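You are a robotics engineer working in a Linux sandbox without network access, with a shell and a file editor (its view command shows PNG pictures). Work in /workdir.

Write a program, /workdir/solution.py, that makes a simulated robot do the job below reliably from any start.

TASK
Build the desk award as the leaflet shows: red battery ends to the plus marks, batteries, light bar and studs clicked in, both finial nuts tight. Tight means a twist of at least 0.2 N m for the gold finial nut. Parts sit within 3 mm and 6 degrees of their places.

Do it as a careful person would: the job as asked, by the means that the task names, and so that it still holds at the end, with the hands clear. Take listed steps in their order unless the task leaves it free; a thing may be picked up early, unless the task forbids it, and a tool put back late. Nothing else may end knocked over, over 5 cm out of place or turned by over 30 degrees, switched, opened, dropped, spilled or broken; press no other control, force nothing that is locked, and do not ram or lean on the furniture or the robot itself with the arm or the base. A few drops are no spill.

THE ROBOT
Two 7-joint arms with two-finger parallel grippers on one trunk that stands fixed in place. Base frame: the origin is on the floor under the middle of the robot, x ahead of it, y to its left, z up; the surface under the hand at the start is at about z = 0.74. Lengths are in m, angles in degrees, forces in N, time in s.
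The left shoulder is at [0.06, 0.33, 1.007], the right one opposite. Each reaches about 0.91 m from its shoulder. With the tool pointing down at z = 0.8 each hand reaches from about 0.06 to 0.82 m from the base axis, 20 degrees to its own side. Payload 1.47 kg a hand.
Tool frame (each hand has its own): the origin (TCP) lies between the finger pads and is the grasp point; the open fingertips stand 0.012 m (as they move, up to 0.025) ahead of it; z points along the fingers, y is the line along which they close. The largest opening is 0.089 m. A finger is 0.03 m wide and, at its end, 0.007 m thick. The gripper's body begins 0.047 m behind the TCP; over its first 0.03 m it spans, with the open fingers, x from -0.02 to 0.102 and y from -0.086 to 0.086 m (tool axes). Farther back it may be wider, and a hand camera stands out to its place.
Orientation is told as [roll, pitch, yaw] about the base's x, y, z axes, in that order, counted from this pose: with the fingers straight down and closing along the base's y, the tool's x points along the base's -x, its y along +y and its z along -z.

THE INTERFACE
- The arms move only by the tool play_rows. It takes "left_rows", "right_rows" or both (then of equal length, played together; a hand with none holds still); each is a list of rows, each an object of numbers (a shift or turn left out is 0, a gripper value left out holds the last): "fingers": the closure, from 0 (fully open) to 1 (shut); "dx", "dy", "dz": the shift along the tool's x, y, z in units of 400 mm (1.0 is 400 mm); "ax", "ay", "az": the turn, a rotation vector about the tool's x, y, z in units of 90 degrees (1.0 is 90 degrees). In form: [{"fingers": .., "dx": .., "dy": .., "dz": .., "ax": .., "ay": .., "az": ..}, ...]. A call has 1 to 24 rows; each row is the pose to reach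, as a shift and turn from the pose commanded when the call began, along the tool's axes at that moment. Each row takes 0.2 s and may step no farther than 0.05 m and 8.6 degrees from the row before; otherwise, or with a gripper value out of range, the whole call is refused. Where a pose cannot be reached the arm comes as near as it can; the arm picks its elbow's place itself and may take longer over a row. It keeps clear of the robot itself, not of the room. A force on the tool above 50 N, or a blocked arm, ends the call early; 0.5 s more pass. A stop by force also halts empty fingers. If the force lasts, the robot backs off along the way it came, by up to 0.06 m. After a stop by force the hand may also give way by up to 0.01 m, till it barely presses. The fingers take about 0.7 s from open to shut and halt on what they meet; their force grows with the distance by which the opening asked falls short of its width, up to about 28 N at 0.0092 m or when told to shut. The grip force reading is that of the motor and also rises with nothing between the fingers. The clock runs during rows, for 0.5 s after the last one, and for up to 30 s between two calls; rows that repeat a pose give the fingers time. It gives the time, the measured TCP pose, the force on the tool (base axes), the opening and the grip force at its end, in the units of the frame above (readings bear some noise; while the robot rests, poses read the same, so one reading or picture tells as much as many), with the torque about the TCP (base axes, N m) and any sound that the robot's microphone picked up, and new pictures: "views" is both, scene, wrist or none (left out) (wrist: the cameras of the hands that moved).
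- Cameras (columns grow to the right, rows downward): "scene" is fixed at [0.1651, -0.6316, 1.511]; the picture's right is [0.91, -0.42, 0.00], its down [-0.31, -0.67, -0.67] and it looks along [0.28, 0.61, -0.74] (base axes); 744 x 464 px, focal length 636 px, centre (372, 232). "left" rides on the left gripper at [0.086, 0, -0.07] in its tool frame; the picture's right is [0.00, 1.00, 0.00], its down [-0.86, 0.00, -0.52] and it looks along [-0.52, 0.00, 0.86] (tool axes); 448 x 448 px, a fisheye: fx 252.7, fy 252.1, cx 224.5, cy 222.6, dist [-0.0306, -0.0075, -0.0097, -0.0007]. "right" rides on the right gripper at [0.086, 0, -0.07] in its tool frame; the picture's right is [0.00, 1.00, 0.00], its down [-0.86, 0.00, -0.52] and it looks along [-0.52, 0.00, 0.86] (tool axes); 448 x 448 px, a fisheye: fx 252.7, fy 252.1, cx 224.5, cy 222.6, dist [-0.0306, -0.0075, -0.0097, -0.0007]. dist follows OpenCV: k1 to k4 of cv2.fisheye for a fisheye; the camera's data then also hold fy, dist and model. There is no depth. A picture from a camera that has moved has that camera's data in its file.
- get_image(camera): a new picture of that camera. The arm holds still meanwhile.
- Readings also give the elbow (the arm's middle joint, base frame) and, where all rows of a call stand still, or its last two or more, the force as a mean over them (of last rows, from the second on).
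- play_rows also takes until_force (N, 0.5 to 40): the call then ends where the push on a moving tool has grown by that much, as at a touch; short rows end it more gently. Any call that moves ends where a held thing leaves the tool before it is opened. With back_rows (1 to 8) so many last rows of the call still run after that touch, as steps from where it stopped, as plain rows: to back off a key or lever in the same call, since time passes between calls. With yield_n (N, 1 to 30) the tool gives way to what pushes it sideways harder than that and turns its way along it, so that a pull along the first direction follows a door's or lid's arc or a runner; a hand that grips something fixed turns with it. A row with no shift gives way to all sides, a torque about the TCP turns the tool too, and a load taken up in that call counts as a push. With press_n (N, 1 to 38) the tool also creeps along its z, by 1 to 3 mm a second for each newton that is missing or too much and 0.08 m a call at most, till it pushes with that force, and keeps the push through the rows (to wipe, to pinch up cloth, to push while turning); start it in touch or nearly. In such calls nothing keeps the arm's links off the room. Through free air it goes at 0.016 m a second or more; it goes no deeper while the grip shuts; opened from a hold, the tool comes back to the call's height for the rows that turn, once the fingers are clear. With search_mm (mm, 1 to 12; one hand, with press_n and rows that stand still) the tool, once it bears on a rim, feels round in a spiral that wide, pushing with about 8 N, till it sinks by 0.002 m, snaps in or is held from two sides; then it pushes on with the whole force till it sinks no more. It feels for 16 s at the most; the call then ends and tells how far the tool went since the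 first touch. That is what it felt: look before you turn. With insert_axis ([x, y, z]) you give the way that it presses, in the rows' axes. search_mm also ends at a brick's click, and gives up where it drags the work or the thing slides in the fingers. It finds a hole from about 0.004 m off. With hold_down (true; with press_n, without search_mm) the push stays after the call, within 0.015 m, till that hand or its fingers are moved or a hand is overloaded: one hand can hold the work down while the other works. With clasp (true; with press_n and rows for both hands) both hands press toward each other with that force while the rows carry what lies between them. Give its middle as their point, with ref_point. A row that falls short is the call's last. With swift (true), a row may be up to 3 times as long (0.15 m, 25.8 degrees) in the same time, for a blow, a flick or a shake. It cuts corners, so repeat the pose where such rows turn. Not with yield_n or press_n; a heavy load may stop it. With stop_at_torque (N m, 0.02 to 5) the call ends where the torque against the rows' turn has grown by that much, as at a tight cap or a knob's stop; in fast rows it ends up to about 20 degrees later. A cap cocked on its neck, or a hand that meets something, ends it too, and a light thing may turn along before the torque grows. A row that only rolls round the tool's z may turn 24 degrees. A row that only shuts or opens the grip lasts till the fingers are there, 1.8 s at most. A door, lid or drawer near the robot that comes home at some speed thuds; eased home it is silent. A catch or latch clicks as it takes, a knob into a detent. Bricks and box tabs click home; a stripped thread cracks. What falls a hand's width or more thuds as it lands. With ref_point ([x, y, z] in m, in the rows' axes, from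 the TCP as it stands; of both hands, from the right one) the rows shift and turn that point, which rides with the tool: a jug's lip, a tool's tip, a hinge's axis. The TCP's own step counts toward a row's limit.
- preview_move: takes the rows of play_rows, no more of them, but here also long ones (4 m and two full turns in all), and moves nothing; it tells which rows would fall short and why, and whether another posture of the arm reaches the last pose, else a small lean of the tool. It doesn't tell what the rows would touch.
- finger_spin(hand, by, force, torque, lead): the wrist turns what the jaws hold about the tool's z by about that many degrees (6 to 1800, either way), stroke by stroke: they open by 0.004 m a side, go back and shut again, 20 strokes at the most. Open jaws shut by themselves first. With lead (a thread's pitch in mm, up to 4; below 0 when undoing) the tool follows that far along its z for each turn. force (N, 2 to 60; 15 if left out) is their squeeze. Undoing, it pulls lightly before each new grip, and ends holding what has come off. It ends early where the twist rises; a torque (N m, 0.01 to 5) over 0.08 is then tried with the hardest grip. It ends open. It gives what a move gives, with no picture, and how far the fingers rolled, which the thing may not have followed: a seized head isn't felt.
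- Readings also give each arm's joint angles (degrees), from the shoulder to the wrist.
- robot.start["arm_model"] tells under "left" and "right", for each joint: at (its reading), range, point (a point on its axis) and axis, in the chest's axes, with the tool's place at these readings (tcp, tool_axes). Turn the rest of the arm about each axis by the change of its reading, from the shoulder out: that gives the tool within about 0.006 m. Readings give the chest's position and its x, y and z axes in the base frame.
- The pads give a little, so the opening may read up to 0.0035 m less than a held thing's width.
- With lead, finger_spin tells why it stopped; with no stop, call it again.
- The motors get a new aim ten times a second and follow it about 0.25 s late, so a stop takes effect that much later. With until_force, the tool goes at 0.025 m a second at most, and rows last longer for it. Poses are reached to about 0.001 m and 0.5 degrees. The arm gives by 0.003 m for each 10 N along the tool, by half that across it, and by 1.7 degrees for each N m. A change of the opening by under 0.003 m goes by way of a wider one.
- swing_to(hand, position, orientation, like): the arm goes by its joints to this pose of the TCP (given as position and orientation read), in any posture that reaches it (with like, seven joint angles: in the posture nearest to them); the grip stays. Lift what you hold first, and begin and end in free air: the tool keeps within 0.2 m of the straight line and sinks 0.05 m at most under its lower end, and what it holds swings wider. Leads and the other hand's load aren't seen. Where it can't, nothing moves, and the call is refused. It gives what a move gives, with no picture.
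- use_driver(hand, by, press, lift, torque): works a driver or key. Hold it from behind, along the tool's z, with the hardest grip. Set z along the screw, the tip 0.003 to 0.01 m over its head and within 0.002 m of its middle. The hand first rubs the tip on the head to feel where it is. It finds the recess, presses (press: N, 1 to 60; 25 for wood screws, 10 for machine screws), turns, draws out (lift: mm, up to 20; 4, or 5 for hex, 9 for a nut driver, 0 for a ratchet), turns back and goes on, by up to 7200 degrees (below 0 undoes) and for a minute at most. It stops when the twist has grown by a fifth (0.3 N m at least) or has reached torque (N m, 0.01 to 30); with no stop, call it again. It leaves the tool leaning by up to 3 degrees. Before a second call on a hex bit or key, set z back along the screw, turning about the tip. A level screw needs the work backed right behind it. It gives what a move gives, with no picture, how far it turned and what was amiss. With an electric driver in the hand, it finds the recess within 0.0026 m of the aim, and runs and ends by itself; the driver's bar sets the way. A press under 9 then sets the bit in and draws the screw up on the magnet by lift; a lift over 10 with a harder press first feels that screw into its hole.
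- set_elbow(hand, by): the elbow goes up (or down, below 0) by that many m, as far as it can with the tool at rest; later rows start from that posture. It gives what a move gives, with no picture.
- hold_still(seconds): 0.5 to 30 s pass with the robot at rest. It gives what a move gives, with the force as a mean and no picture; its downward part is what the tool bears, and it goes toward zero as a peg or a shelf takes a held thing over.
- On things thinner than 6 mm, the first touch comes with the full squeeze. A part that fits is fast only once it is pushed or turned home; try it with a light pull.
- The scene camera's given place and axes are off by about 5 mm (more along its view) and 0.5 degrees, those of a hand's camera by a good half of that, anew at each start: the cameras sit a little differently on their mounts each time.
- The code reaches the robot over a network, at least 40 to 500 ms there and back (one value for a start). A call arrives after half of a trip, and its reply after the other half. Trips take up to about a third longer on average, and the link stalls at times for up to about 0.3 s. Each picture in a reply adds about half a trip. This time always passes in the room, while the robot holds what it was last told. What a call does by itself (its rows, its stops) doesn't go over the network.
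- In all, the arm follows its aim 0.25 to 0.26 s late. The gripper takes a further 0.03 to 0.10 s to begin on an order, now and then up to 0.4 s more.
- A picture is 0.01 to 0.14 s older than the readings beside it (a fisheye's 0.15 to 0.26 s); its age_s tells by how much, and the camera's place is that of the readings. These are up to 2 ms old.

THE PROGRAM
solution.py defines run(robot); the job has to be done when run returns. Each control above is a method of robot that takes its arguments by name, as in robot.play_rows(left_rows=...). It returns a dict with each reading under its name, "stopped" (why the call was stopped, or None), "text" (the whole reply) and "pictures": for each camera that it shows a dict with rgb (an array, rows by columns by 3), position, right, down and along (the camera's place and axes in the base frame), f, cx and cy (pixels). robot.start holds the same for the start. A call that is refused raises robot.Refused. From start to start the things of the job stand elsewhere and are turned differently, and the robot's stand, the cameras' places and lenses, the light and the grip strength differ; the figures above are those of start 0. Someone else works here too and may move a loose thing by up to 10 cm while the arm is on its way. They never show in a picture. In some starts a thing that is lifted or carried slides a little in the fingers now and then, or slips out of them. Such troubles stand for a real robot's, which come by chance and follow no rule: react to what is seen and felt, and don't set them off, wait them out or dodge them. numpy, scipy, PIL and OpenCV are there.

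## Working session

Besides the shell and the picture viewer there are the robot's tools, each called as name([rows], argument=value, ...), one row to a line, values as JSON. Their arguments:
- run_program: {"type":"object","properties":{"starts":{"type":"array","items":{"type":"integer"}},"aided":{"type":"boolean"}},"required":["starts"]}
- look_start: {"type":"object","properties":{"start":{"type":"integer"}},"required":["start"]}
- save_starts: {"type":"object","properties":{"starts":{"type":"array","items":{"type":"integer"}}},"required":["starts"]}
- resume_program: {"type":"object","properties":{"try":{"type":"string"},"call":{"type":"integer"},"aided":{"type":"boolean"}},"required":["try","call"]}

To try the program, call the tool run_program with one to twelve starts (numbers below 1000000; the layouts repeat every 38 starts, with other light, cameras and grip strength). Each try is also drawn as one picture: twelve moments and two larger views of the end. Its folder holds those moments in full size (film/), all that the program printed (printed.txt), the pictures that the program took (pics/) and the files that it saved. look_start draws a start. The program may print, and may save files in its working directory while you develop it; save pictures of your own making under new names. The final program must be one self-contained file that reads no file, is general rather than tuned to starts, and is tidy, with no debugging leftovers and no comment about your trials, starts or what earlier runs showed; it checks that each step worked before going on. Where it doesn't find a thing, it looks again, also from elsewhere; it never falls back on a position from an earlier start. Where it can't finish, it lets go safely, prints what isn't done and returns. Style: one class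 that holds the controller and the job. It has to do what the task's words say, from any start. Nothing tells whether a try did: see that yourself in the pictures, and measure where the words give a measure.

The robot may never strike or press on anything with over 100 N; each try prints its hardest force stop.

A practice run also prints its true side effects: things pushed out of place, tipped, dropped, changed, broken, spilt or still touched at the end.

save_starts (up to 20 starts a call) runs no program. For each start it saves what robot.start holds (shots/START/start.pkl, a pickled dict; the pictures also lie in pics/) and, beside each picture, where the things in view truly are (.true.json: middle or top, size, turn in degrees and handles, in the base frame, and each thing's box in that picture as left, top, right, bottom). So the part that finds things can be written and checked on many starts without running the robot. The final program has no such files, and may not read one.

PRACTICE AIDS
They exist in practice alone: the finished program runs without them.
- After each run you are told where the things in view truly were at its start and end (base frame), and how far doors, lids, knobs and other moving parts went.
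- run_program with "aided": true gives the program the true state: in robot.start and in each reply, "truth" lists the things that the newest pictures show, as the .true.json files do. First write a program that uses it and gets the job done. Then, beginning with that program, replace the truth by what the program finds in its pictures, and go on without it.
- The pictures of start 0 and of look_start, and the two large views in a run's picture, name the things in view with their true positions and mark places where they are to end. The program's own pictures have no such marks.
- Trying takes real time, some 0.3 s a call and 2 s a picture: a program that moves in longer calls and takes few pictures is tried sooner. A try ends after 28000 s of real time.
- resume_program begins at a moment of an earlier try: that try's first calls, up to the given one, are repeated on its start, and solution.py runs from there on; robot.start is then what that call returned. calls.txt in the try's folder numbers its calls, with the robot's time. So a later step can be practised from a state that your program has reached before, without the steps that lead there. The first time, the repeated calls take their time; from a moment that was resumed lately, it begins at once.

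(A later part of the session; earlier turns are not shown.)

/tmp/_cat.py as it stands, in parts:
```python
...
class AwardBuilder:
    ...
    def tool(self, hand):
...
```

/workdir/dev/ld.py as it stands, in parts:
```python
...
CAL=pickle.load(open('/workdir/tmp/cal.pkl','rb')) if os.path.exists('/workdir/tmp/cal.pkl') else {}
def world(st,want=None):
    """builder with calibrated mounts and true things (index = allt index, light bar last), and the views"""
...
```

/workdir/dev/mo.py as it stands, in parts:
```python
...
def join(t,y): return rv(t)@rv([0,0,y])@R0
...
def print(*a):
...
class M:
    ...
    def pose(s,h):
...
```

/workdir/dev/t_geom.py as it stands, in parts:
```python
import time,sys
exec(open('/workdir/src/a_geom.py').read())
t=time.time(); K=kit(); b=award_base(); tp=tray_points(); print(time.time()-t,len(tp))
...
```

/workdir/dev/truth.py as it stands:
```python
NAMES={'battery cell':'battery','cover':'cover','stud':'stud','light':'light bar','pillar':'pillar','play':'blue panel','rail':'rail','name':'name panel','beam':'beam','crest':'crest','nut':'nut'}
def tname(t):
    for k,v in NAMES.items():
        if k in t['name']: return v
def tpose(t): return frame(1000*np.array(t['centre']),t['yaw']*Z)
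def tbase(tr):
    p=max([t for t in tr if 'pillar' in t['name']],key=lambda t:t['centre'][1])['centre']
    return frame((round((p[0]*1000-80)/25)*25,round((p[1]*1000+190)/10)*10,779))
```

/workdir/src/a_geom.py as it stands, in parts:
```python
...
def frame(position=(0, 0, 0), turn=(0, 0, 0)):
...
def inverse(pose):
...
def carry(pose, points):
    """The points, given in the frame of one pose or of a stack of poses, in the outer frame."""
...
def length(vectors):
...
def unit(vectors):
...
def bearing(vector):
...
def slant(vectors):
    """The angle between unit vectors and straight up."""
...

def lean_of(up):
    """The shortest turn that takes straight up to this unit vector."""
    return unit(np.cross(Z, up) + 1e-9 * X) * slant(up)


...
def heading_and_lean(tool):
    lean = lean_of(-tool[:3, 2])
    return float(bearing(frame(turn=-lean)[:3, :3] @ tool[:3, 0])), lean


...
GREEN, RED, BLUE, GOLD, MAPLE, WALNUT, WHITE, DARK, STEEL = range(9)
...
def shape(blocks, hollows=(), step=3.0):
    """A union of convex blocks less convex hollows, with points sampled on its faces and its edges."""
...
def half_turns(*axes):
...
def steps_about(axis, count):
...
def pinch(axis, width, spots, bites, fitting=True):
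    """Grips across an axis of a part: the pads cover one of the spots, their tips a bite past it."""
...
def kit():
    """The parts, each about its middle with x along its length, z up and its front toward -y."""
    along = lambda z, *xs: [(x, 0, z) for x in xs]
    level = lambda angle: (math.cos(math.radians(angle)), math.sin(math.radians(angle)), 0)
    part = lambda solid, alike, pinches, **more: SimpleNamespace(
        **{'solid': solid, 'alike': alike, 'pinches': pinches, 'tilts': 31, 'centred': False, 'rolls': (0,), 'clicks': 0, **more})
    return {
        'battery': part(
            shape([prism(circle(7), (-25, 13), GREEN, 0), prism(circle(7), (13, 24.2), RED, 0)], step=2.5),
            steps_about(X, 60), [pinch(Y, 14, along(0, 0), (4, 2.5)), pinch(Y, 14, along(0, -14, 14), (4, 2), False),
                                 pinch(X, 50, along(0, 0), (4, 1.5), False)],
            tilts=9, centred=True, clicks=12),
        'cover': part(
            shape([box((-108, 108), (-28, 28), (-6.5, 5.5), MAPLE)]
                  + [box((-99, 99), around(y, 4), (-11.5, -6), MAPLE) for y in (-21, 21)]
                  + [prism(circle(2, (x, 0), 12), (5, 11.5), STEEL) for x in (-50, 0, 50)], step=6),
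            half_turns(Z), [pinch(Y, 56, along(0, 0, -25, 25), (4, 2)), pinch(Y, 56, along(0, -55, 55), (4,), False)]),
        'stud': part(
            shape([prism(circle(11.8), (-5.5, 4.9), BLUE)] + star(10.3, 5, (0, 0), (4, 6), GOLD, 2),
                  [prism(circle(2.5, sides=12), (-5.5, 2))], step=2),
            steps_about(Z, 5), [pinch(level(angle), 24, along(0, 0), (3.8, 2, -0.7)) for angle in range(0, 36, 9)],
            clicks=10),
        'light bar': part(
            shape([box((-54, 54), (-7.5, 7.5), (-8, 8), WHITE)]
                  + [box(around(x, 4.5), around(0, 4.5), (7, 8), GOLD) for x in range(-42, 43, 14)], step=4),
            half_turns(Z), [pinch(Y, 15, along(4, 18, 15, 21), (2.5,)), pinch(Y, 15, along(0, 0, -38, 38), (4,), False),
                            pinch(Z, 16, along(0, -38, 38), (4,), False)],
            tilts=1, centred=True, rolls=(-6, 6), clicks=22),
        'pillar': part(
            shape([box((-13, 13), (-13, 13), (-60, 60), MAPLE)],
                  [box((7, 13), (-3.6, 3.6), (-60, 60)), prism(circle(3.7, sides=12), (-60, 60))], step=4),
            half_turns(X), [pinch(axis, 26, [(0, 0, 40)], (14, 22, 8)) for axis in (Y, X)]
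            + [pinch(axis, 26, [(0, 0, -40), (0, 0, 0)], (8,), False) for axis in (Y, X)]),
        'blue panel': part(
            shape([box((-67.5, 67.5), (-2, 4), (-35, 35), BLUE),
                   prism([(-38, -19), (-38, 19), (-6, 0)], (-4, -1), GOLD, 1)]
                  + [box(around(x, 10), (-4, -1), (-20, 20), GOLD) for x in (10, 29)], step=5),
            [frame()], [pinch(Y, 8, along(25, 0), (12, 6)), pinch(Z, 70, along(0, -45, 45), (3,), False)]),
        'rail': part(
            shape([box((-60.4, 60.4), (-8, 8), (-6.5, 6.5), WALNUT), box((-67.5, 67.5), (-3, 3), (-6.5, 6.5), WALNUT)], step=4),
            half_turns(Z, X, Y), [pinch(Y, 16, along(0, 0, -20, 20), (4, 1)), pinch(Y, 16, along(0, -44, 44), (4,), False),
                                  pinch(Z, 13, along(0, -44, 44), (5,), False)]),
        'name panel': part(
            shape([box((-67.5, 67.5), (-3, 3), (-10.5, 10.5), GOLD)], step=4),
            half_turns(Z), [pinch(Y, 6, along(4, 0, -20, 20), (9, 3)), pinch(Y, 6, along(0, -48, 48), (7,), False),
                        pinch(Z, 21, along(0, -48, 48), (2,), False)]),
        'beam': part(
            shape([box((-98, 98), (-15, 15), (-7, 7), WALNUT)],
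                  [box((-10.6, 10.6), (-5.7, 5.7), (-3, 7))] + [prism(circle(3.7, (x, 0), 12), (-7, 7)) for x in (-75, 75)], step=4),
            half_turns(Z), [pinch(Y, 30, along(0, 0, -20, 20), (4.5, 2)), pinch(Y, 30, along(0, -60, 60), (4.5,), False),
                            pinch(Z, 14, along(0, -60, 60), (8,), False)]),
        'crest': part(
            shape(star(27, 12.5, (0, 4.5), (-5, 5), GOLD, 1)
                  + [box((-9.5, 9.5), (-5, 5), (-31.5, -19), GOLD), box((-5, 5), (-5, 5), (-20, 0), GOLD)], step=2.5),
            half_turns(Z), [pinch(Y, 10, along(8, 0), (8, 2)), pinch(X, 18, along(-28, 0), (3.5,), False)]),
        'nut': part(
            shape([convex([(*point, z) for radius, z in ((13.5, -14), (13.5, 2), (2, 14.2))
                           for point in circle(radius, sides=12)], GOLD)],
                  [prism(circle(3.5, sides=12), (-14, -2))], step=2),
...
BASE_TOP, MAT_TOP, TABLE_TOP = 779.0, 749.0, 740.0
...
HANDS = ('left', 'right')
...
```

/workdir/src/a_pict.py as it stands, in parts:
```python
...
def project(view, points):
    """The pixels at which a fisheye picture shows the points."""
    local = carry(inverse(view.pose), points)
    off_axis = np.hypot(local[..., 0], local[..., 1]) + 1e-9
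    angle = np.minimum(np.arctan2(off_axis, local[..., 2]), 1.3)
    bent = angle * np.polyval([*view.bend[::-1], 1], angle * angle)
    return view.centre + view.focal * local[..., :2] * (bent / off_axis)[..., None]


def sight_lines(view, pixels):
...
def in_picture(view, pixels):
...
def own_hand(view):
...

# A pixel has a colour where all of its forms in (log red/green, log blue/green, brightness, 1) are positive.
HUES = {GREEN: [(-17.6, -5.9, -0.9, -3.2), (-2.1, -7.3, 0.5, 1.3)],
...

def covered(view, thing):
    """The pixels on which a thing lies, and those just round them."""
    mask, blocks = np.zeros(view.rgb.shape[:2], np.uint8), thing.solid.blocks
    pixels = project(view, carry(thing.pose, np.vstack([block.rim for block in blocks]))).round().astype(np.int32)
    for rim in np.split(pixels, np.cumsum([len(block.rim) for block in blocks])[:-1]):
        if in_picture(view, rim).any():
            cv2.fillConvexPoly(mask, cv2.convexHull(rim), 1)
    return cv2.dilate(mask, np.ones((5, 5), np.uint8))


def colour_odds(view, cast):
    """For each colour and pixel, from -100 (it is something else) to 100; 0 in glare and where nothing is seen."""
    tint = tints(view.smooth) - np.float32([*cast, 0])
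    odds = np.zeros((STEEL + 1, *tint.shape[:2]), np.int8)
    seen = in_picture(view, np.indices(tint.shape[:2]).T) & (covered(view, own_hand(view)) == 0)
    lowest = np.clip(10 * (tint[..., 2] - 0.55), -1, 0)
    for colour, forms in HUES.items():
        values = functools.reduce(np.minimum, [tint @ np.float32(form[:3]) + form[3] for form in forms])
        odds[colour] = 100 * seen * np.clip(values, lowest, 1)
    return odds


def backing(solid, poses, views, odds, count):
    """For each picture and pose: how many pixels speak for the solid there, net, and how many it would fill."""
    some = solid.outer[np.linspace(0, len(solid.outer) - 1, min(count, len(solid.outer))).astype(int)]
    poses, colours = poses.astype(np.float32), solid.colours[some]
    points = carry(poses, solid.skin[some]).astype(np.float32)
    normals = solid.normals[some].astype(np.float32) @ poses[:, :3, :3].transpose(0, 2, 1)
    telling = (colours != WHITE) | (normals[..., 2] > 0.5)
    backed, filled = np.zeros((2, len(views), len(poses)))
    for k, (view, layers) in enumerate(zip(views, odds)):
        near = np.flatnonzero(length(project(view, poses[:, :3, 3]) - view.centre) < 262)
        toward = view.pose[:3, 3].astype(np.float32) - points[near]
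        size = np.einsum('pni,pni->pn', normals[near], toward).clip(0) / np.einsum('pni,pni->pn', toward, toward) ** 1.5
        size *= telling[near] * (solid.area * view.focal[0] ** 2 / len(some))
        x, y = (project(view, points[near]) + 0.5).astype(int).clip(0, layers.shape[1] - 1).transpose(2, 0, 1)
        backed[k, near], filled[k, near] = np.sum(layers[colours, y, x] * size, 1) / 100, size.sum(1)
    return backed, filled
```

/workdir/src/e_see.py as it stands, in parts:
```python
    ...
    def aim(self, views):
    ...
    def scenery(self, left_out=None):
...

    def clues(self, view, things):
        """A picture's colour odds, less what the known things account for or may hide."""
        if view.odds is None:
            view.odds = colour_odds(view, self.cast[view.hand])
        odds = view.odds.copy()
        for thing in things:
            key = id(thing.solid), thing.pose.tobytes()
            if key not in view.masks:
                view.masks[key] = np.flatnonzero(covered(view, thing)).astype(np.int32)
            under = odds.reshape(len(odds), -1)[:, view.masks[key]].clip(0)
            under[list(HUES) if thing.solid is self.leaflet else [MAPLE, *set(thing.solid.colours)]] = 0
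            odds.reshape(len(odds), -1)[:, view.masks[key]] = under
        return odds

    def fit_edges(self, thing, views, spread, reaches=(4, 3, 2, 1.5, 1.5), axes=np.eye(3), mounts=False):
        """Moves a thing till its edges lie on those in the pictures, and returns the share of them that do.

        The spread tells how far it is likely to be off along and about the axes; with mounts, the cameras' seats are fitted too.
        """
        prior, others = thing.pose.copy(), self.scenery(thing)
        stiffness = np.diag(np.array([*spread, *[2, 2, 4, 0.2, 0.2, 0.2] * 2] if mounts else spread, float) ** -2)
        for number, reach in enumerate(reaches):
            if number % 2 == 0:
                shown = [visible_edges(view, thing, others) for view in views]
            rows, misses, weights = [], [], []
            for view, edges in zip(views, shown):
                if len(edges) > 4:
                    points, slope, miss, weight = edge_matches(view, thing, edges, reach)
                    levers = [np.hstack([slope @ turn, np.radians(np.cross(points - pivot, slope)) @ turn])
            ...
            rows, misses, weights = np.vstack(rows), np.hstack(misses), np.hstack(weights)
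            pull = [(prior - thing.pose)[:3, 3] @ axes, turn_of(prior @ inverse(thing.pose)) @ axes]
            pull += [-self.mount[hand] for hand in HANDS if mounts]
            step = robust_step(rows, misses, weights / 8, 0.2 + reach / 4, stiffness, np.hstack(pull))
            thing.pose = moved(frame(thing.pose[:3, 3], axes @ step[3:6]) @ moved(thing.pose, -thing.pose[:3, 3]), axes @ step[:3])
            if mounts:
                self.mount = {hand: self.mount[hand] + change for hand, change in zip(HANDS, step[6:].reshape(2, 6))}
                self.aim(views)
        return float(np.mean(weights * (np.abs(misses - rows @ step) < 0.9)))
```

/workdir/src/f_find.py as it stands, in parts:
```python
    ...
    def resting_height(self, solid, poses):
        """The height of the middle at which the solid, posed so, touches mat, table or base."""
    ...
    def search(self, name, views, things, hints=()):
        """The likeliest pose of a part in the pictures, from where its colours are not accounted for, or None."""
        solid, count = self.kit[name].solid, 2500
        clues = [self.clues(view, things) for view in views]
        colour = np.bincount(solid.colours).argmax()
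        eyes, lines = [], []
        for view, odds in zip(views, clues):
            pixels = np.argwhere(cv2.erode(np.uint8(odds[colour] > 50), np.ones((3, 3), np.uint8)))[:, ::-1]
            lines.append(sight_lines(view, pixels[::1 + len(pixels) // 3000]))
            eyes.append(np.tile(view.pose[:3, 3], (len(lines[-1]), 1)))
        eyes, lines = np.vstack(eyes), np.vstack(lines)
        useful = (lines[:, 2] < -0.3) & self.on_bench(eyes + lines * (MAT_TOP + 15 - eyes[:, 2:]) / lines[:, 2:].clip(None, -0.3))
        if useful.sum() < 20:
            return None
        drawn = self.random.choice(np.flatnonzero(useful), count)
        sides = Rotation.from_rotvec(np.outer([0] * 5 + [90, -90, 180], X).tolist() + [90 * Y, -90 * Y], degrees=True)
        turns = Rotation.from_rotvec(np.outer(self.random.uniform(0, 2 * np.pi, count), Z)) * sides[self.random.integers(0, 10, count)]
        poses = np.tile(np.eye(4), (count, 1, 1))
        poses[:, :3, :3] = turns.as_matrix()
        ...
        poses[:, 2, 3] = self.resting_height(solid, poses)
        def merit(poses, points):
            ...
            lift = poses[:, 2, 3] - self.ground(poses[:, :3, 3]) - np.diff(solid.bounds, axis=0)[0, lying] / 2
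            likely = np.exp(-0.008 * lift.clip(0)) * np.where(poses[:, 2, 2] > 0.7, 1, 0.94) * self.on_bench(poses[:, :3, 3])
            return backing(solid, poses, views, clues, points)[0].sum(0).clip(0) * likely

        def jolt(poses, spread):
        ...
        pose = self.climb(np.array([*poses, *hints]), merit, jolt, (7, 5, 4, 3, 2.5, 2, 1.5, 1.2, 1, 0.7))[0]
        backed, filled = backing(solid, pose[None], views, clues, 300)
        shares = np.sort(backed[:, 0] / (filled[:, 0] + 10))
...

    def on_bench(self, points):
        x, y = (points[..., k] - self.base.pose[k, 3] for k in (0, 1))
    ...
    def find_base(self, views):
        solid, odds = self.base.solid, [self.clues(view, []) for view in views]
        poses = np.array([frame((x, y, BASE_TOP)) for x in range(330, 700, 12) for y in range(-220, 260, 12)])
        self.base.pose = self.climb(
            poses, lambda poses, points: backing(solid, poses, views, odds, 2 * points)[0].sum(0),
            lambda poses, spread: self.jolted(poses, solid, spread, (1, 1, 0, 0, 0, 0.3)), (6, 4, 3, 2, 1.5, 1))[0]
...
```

View /workdir/tmp/a.png

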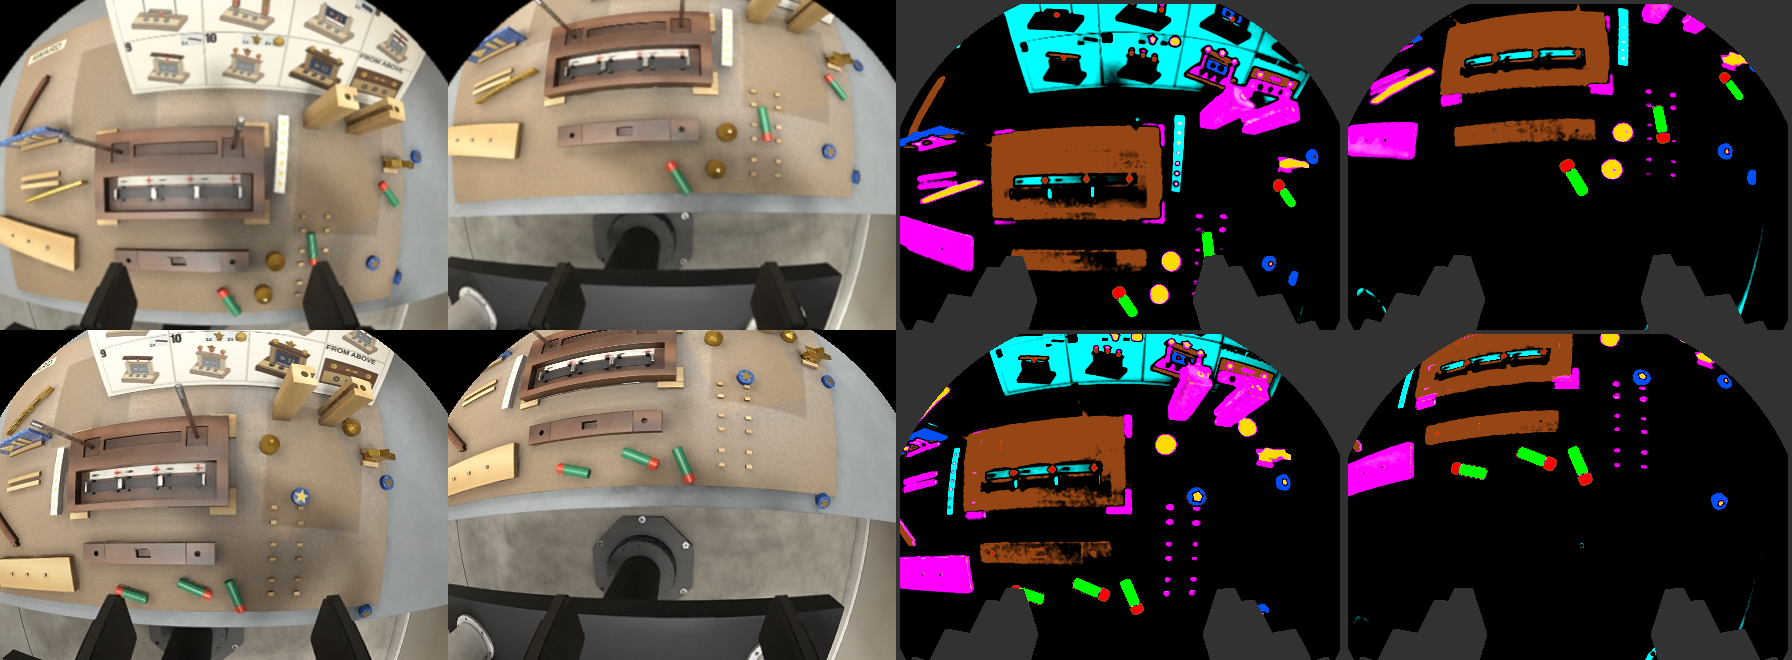

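```bash
cd /workdir && python - <<'E'
s=open('/workdir/src/a_pict.py').read()
def rep(a,b):
    global s
    assert s.count(a)==1,(a,s.count(a)); s=s.replace(a,b)
a=s.index('def covered'); b=s.index('def colour_odds')
s=s[:a]+'''def covered(view, thing):
    """The pixels (as flat numbers) on which a thing lies or nearly, and roughly how far off it is there."""
    depth = np.full(view.rgb.shape[:2], FAR, np.uint16)
    rims = [carry(thing.pose, block.rim) for block in thing.solid.blocks]
    for distance, k in sorted(((length(rim - view.pose[:3, 3]).mean(), k) for k, rim in enumerate(rims)), reverse=True):
        pixels = project(view, rims[k]).round().astype(np.int32)
        if in_picture(view, pixels).any():
            cv2.fillConvexPoly(depth, cv2.convexHull(pixels), int(distance))
    depth = cv2.erode(depth, np.ones((5, 5), np.uint8)).ravel()
    return np.flatnonzero(depth < FAR).astype(np.int32), depth[depth < FAR]


'''+s[b:]
rep("""    seen = in_picture(view, np.indices(tint.shape[:2]).T) & (covered(view, own_hand(view)) == 0)
""","""    seen = np.ascontiguousarray(in_picture(view, np.indices(tint.shape[:2]).T))
    seen.ravel()[covered(view, own_hand(view))[0]] = False
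""")
rep("""    return odds


def backing(solid, poses, views, odds, count):""","""    return odds.reshape(len(odds), -1)


def backing(solid, poses, clues, count):""")
a=s.index("    backed, filled = np.zeros((2, len(views)")
s=s[:a]+'''    backed, filled = np.zeros((2, len(clues), len(poses)))
    for k, (view, odds, depth) in enumerate(clues):
        near = np.flatnonzero(length(project(view, poses[:, :3, 3]) - view.centre) < 262)
        toward = view.pose[:3, 3].astype(np.float32) - points[near]
        distance = np.sqrt(np.einsum('pni,pni->pn', toward, toward))
        size = np.einsum('pni,pni->pn', normals[near], toward).clip(0) / (distance * distance * distance)
        size *= telling[near] * np.float32(solid.area * view.focal[0] ** 2 / len(some))
        pixels = (project(view, points[near]) + 0.5).astype(np.int32).clip(0, len(view.rgb) - 1)
        pixels = pixels[..., 1] * len(view.rgb) + pixels[..., 0]
        votes = odds[colours, pixels]
        votes[(votes < 0) & (distance > depth[pixels])] = 0
        backed[k, near], filled[k, near] = np.sum(votes * size, 1) / 100, size.sum(1)
    return backed, filled
'''
rep('''    local = carry(inverse(view.pose), points)
    off_axis = np.hypot(local[..., 0], local[..., 1]) + 1e-9
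    angle = np.minimum(np.arctan2(off_axis, local[..., 2]), 1.3)
    bent = angle * np.polyval([*view.bend[::-1], 1], angle * angle)
    return view.centre + view.focal * local[..., :2] * (bent / off_axis)[..., None]
''','''    pose = view.pose.astype(points.dtype)
    x, y, z = pose[:3, :3].T @ (points.reshape(-1, 3) - pose[:3, 3]).T
    off_axis = np.sqrt(x * x + y * y) + 1e-9
    angle = np.minimum(np.arctan2(off_axis, z), 1.3)
    scale = angle * np.polyval(np.array([*view.bend[::-1], 1], points.dtype), angle * angle) / off_axis
    pixels = [float(view.centre[k]) + float(view.focal[k]) * scale * across for k, across in enumerate((x, y))]
    return np.stack(pixels, -1).reshape(*points.shape[:-1], 2)
''')
rep("# A pixel has a colour","FAR = 9999\n\n# A pixel has a colour")
open('/workdir/src/a_pict.py','w').write(s)
s=open('/workdir/src/e_see.py').read()
a=s.index('    def clues'); b=s.index('    def fit_edges')
s=s[:a]+'''    def clues(self, view, things):
        """A picture, its colour odds less what the known things account for, and how far off those things are."""
        if view.odds is None:
            view.odds = colour_odds(view, self.cast[view.hand])
        odds, depth = view.odds.copy(), np.full(view.odds.shape[1], FAR, np.uint16)
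        for thing in things:
            key = id(thing.solid), thing.pose.tobytes()
            if key not in view.masks:
                view.masks[key] = covered(view, thing)
            pixels, distances = view.masks[key]
            depth[pixels] = np.minimum(depth[pixels], distances)
            for colour in set(thing.solid.colours) | ({GOLD} if thing.name == 'pillar' else set()):
                odds[colour, pixels] = odds[colour, pixels].clip(None, 0)
        return view, odds, depth

'''+s[b:]
rep("""        return float(np.mean(weights * (np.abs(misses - rows @ step) < 0.9)))
""","""        found = weights * (np.abs(misses - rows @ step) < 0.9)
        thing.support = float(np.sum(found - 0.45))
        return float(found.mean())
""")
open('/workdir/src/e_see.py','w').write(s)
s=open('/workdir/src/f_find.py').read()
rep("""        solid, count = self.kit[name].solid, 2500
""","""        solid, count = self.kit[name].solid, 4000
""")
rep("""        for view, odds in zip(views, clues):
            pixels = np.argwhere(cv2.erode(np.uint8(odds[colour] > 50), np.ones((3, 3), np.uint8)))[:, ::-1]
            lines.append(sight_lines(view, pixels[::1 + len(pixels) // 3000]))
""","""        for view, odds, _ in clues:
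            patches = np.uint8(odds[colour] > 50).reshape(len(view.rgb), -1)
            pixels = np.argwhere(cv2.erode(patches, np.ones((3, 3), np.uint8)))[:, ::-1]
            lines.append(sight_lines(view, pixels[::1 + len(pixels) // 2000]))
""")
rep("""        useful = (lines[:, 2] < -0.3) & self.on_bench(eyes + lines * (MAT_TOP + 15 - eyes[:, 2:]) / lines[:, 2:].clip(None, -0.3))
        if useful.sum() < 20:
            return None
        drawn = self.random.choice(np.flatnonzero(useful), count)
""","""        hits = eyes + lines * (MAT_TOP + 15 - eyes[:, 2:]) / lines[:, 2:].clip(None, -0.3)
        useful = np.flatnonzero((lines[:, 2] < -0.3) & self.on_bench(hits))
        if len(useful) < 20:
            return None, 0
        _, cells, crowds = np.unique((hits[useful, :2] // 25) @ (1000, 1), return_inverse=True, return_counts=True)
        chances = np.minimum(1, 40 / crowds[cells])
        drawn = self.random.choice(useful, count, p=chances / chances.sum())
""")
rep("""np.where(poses[:, 2, 2] > 0.7, 1, 0.94) * self.on_bench(poses[:, :3, 3])
            return backing(solid, poses, views, clues, points)[0].sum(0).clip(0) * likely
""","""np.interp(poses[:, 2, 2], (-1, 0, 0.7), (0.8, 0.95, 1))
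            backed, filled = np.sum(backing(solid, poses, clues, points), 1)
            return backed / np.sqrt(filled + 50) * np.where(backed > 0, likely, 1) - 1e3 * ~self.on_bench(poses[:, :3, 3])
""")
rep("np.exp(-0.008 * lift.clip(0))","np.exp(-0.015 * lift.clip(0))")
a=s.index("        backed, filled = backing(solid, pose[None]"); b=s.index("    def on_bench")
s=s[:a]+'''        backed, filled = backing(solid, pose[None], clues, 300)
        return pose, np.sort(backed[:, 0] / (filled[:, 0] + 10))[-2:].mean()

    def refine(self, part, views):
        """Fits a part's edges, sets it level if it nearly is, and tries the ways round that fill the same room."""
        self.fit_edges(part, views, (3, 3, 2, 6, 6, 6), (3, 2.5, 2, 1.5))
        up = part.pose[2, :3]
        axis = np.abs(up).argmax()
        level = part.pose @ frame(turn=-lean_between(up, np.eye(3)[axis] * np.sign(up[axis])) * -1)
        level[2, 3] = self.resting_height(part.solid, level)
        lies_level = np.abs(carry(level, part.solid.corners) - carry(part.pose, part.solid.corners))[:, 2].max() < 2.6
        spread = (2, 2, 0.4, 0.2, 0.2, 5) if lies_level else (2, 2, 2, 4, 4, 5)
        trials = [SimpleNamespace(name=part.name, solid=part.solid, pose=(level if lies_level else part.pose) @ guise, support=0, owner=part)
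                  for guise in self.kit[part.name].guises]
        for trial in trials:
            self.fit_edges(trial, views, spread, (2, 1.5))
        best = max(trials, key=lambda trial: trial.support + 3 * trial.pose[2, 2])
        part.pose = best.pose
        return self.fit_edges(part, views, spread, (1.5,))

'''+s[b:]
rep("-lean_between(up, np.eye(3)[axis] * np.sign(up[axis])) * -1","turn_between(np.eye(3)[axis] * np.sign(up[axis]), up)")
rep("solid, odds = self.base.solid, [self.clues(view, []) for view in views]","solid, clues = self.base.solid, [self.clues(view, []) for view in views]")
rep("backing(solid, poses, views, odds, 2 * points)","backing(solid, poses, clues, 2 * points)")
open('/workdir/src/f_find.py','w').write(s)
s=open('/workdir/src/e_see.py').read()
rep("self.scenery(thing)\n","self.scenery(getattr(thing, 'owner', thing))\n")
open('/workdir/src/e_see.py','w').write(s)
s=open('/workdir/src/a_geom.py').read()
rep('''def lean_of(up):
    """The shortest turn that takes straight up to this unit vector."""
    return unit(np.cross(Z, up) + 1e-9 * X) * slant(up)
''','''def turn_between(start, end):
    """The shortest turn that takes one unit vector to another."""
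    return unit(np.cross(start, end) + 1e-9 * X) * np.degrees(np.arccos(np.clip(start @ end, -1, 1)))
''')
rep("lean_of(-tool[:3, 2])","turn_between(Z, -tool[:3, 2])")
rep("'rolls': (0,), 'clicks': 0, **more})","'rolls': (0,), 'clicks': 0,\n           'guises': [frame()], **more})")
rep("along(0, -55, 55), (4,), False)]),","along(0, -55, 55), (4,), False)],\n            guises=half_turns(X)),")
rep("""(3.8, 2, -0.7)) for angle in range(0, 36, 9)],
            clicks=10),""","""(3.8, 2, -0.7)) for angle in range(0, 36, 9)],
            clicks=10, guises=steps_about(Z, 20)[:4]),""")
rep("""(8,), False) for axis in (Y, X)]),""","""(8,), False) for axis in (Y, X)],
            guises=steps_about(Z, 4)),""")
rep("""pinch(Z, 70, along(0, -45, 45), (3,), False)]),""","""pinch(Z, 70, along(0, -45, 45), (3,), False)],
            guises=half_turns(X, Y, Z)),""")
rep("""pinch(Z, 14, along(0, -60, 60), (8,), False)]),""","""pinch(Z, 14, along(0, -60, 60), (8,), False)],
            guises=half_turns(X)),""")
rep("""pinch(Z, 13, along(0, -44, 44), (5,), False)]),""","""pinch(Z, 13, along(0, -44, 44), (5,), False)],
            guises=steps_about(X, 4)[:2]),""")
open('/workdir/src/a_geom.py','w').write(s)
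E
cat > dev/t_find.py <<'E'
exec(open('/workdir/dev/ld.py').read())
ORDER=['cover','pillar','pillar','blue panel','beam','crest','name panel','rail','light bar']+['battery']*3+['stud']*3+['nut']*2
def judge(n,p,T,tol=2.5):
    c=[t for t in T if t.name==n]
    if not c: return
    t=min(c,key=lambda t:length(t.pose[:3,3]-p[:3,3])); d=(p-t.pose)[:3,3]; ty=t.t['tilt']; ti=slant(p[:3,2])
    per={'stud':72,'nut':1,'pillar':360,'battery':360,'blue panel':360}.get(n,180); dy=(bearing(p[:3,0])-t.t['yaw']+per/2)%per-per/2
    if n=='battery': ty=ti=0
    if n=='stud' and ty>5: dy=0
    if n in('rail','pillar') and ti>100: ti=180-ti
    if length(d)>tol or abs(dy)>(3 if n!='stud' else 6) or abs(ti-ty)>7: return '%s d%s y%.0f t%.0f/%.0f'%(n,d.round().astype(int).tolist(),dy,ti,ty)
if __name__=='__main__':
  for st in eval(sys.argv[1]):
    b,V=world(st,lambda d:d['tag'] in('survey','base')); T=b.loose; b.loose=[]; b.mount={h:np.zeros(6) for h in HANDS}; b.aim(V); t0=time.time()
    q=b.find_base(V[:8]); e=(b.base.pose-CAL[st][0])[:3,3]; b.fit_edges(b.base,V,(10,10,.1,.01,.01,1),(4,3,2,2,1.5,1.5),mounts=True)
    out=['%d e%.1f'%(st,length(e))]; sh=[]
    for n in ORDER:
        p,s=b.search(n,V,b.scenery()); sh.append(s)
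        if s<.3: out.append('%s MISSING %.2f'%(n,s)); continue
        b.loose.append(SimpleNamespace(name=n,solid=b.kit[n].solid,pose=p)); b.refine(b.loose[-1],V)
        j=judge(n,b.loose[-1].pose,T)
        if j: out.append(j+' s%.2f'%s)
    print(' | '.join(out),'| min %.2f %s %.0fs'%(min(sh),ORDER[np.argmin(sh)],time.time()-t0),flush=True)
    pickle.dump([(p.name,p.pose) for p in b.loose],open('/workdir/tmp/found%d.pkl'%st,'wb'))
E
cat > dev/par.sh <<'E'
#!/bin/bash
# par.sh script a b : runs starts a..b-1 on two processes
timeout 560 python $1 "range($2,$3,2)" $4 > /workdir/tmp/o1.txt 2>&1 &
timeout 560 python $1 "range($2+1,$3,2)" $4 > /workdir/tmp/o2.txt 2>&1; wait
cat /workdir/tmp/o1.txt /workdir/tmp/o2.txt | cut -c1-420
E
chmod +x dev/par.sh; dev/par.sh dev/t_find.py 38 52
```

```text
38 e0.9 | pillar d[0, -1, 0] y90 t0/0 s0.70 | blue panel MISSING 0.26 | name panel d[-208, 45, -1] y-1 t52/0 s0.63 | stud d[19, 346, 4] y22 t80/0 s0.79 | min 0.26 blue panel 11s
40 e2.2 | name panel d[-2, 1, 1] y1 t180/0 s0.89 | min 0.53 blue panel 13s
42 e0.7 | crest d[-2, 171, -1] y-7 t35/0 s0.47 | nut d[-40, -31, 5] y0 t19/0 s0.62 | min 0.47 crest 11s
44 e2.3 | blue panel d[3, 1, 2] y0 t6/0 s0.43 | battery d[0, 0, -3] y0 t0/0 s0.92 | stud d[0, 0, 1] y11 t180/0 s0.77 | min 0.43 blue panel 13s
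46 e0.6 | blue panel d[2, 1, 0] y-180 t0/0 s0.53 | min 0.53 blue panel 12s
48 e0.9 | min 0.54 stud 12s
50 e0.9 | blue panel d[2, 0, 0] y-180 t0/0 s0.57 | name panel d[1, 0, 0] y2 t3/106 s0.93 | battery d[1, 0, 4] y1 t0/0 s0.87 | stud d[0, -1, 1] y18 t180/0 s0.76 | min 0.53 stud 10s
39 e1.4 | stud d[1, 0, 1] y13 t180/0 s0.71 | stud d[0, -1, 1] y7 t0/0 s0.59 | min 0.49 blue panel 14s
41 e4.8 | battery d[-2, 1, 1] y-3 t0/0 s0.88 | stud d[1, 1, 1] y9 t180/0 s0.75 | stud d[1, 0, -1] y0 t144/33 s0.77 | stud d[0, 1, 1] y-12 t180/0 s0.82 | min 0.52 blue panel 12s
43 e3.1 | pillar d[0, 0, 0] y91 t0/0 s0.85 | blue panel d[6, 3, 0] y179 t7/0 s0.58 | stud d[1, 0, 1] y19 t180/0 s0.78 | min 0.50 stud 12s
45 e1.9 | stud d[2, -1, 0] y0 t154/25 s0.76 | stud d[1, -1, 0] y0 t155/30 s0.78 | min 0.49 blue panel 11s
47 e1.5 | crest d[127, 547, -11] y-69 t75/0 s0.89 | min 0.30 name panel 13s
49 e2.1 | stud d[-1, 0, 0] y0 t147/33 s0.80 | stud d[-1, 0, 1] y-13 t180/0 s0.76 | stud d[-1, 0, 1] y6 t131/0 s0.72 | min 0.46 blue panel 10s
51 e0.4 | pillar d[1, 0, 0] y-74 t0/0 s0.91 | blue panel d[1, 0, 2] y-0 t4/0 s0.61 | stud d[1, 0, 1] y-11 t0/0 s0.62 | min 0.59 stud 9s
```

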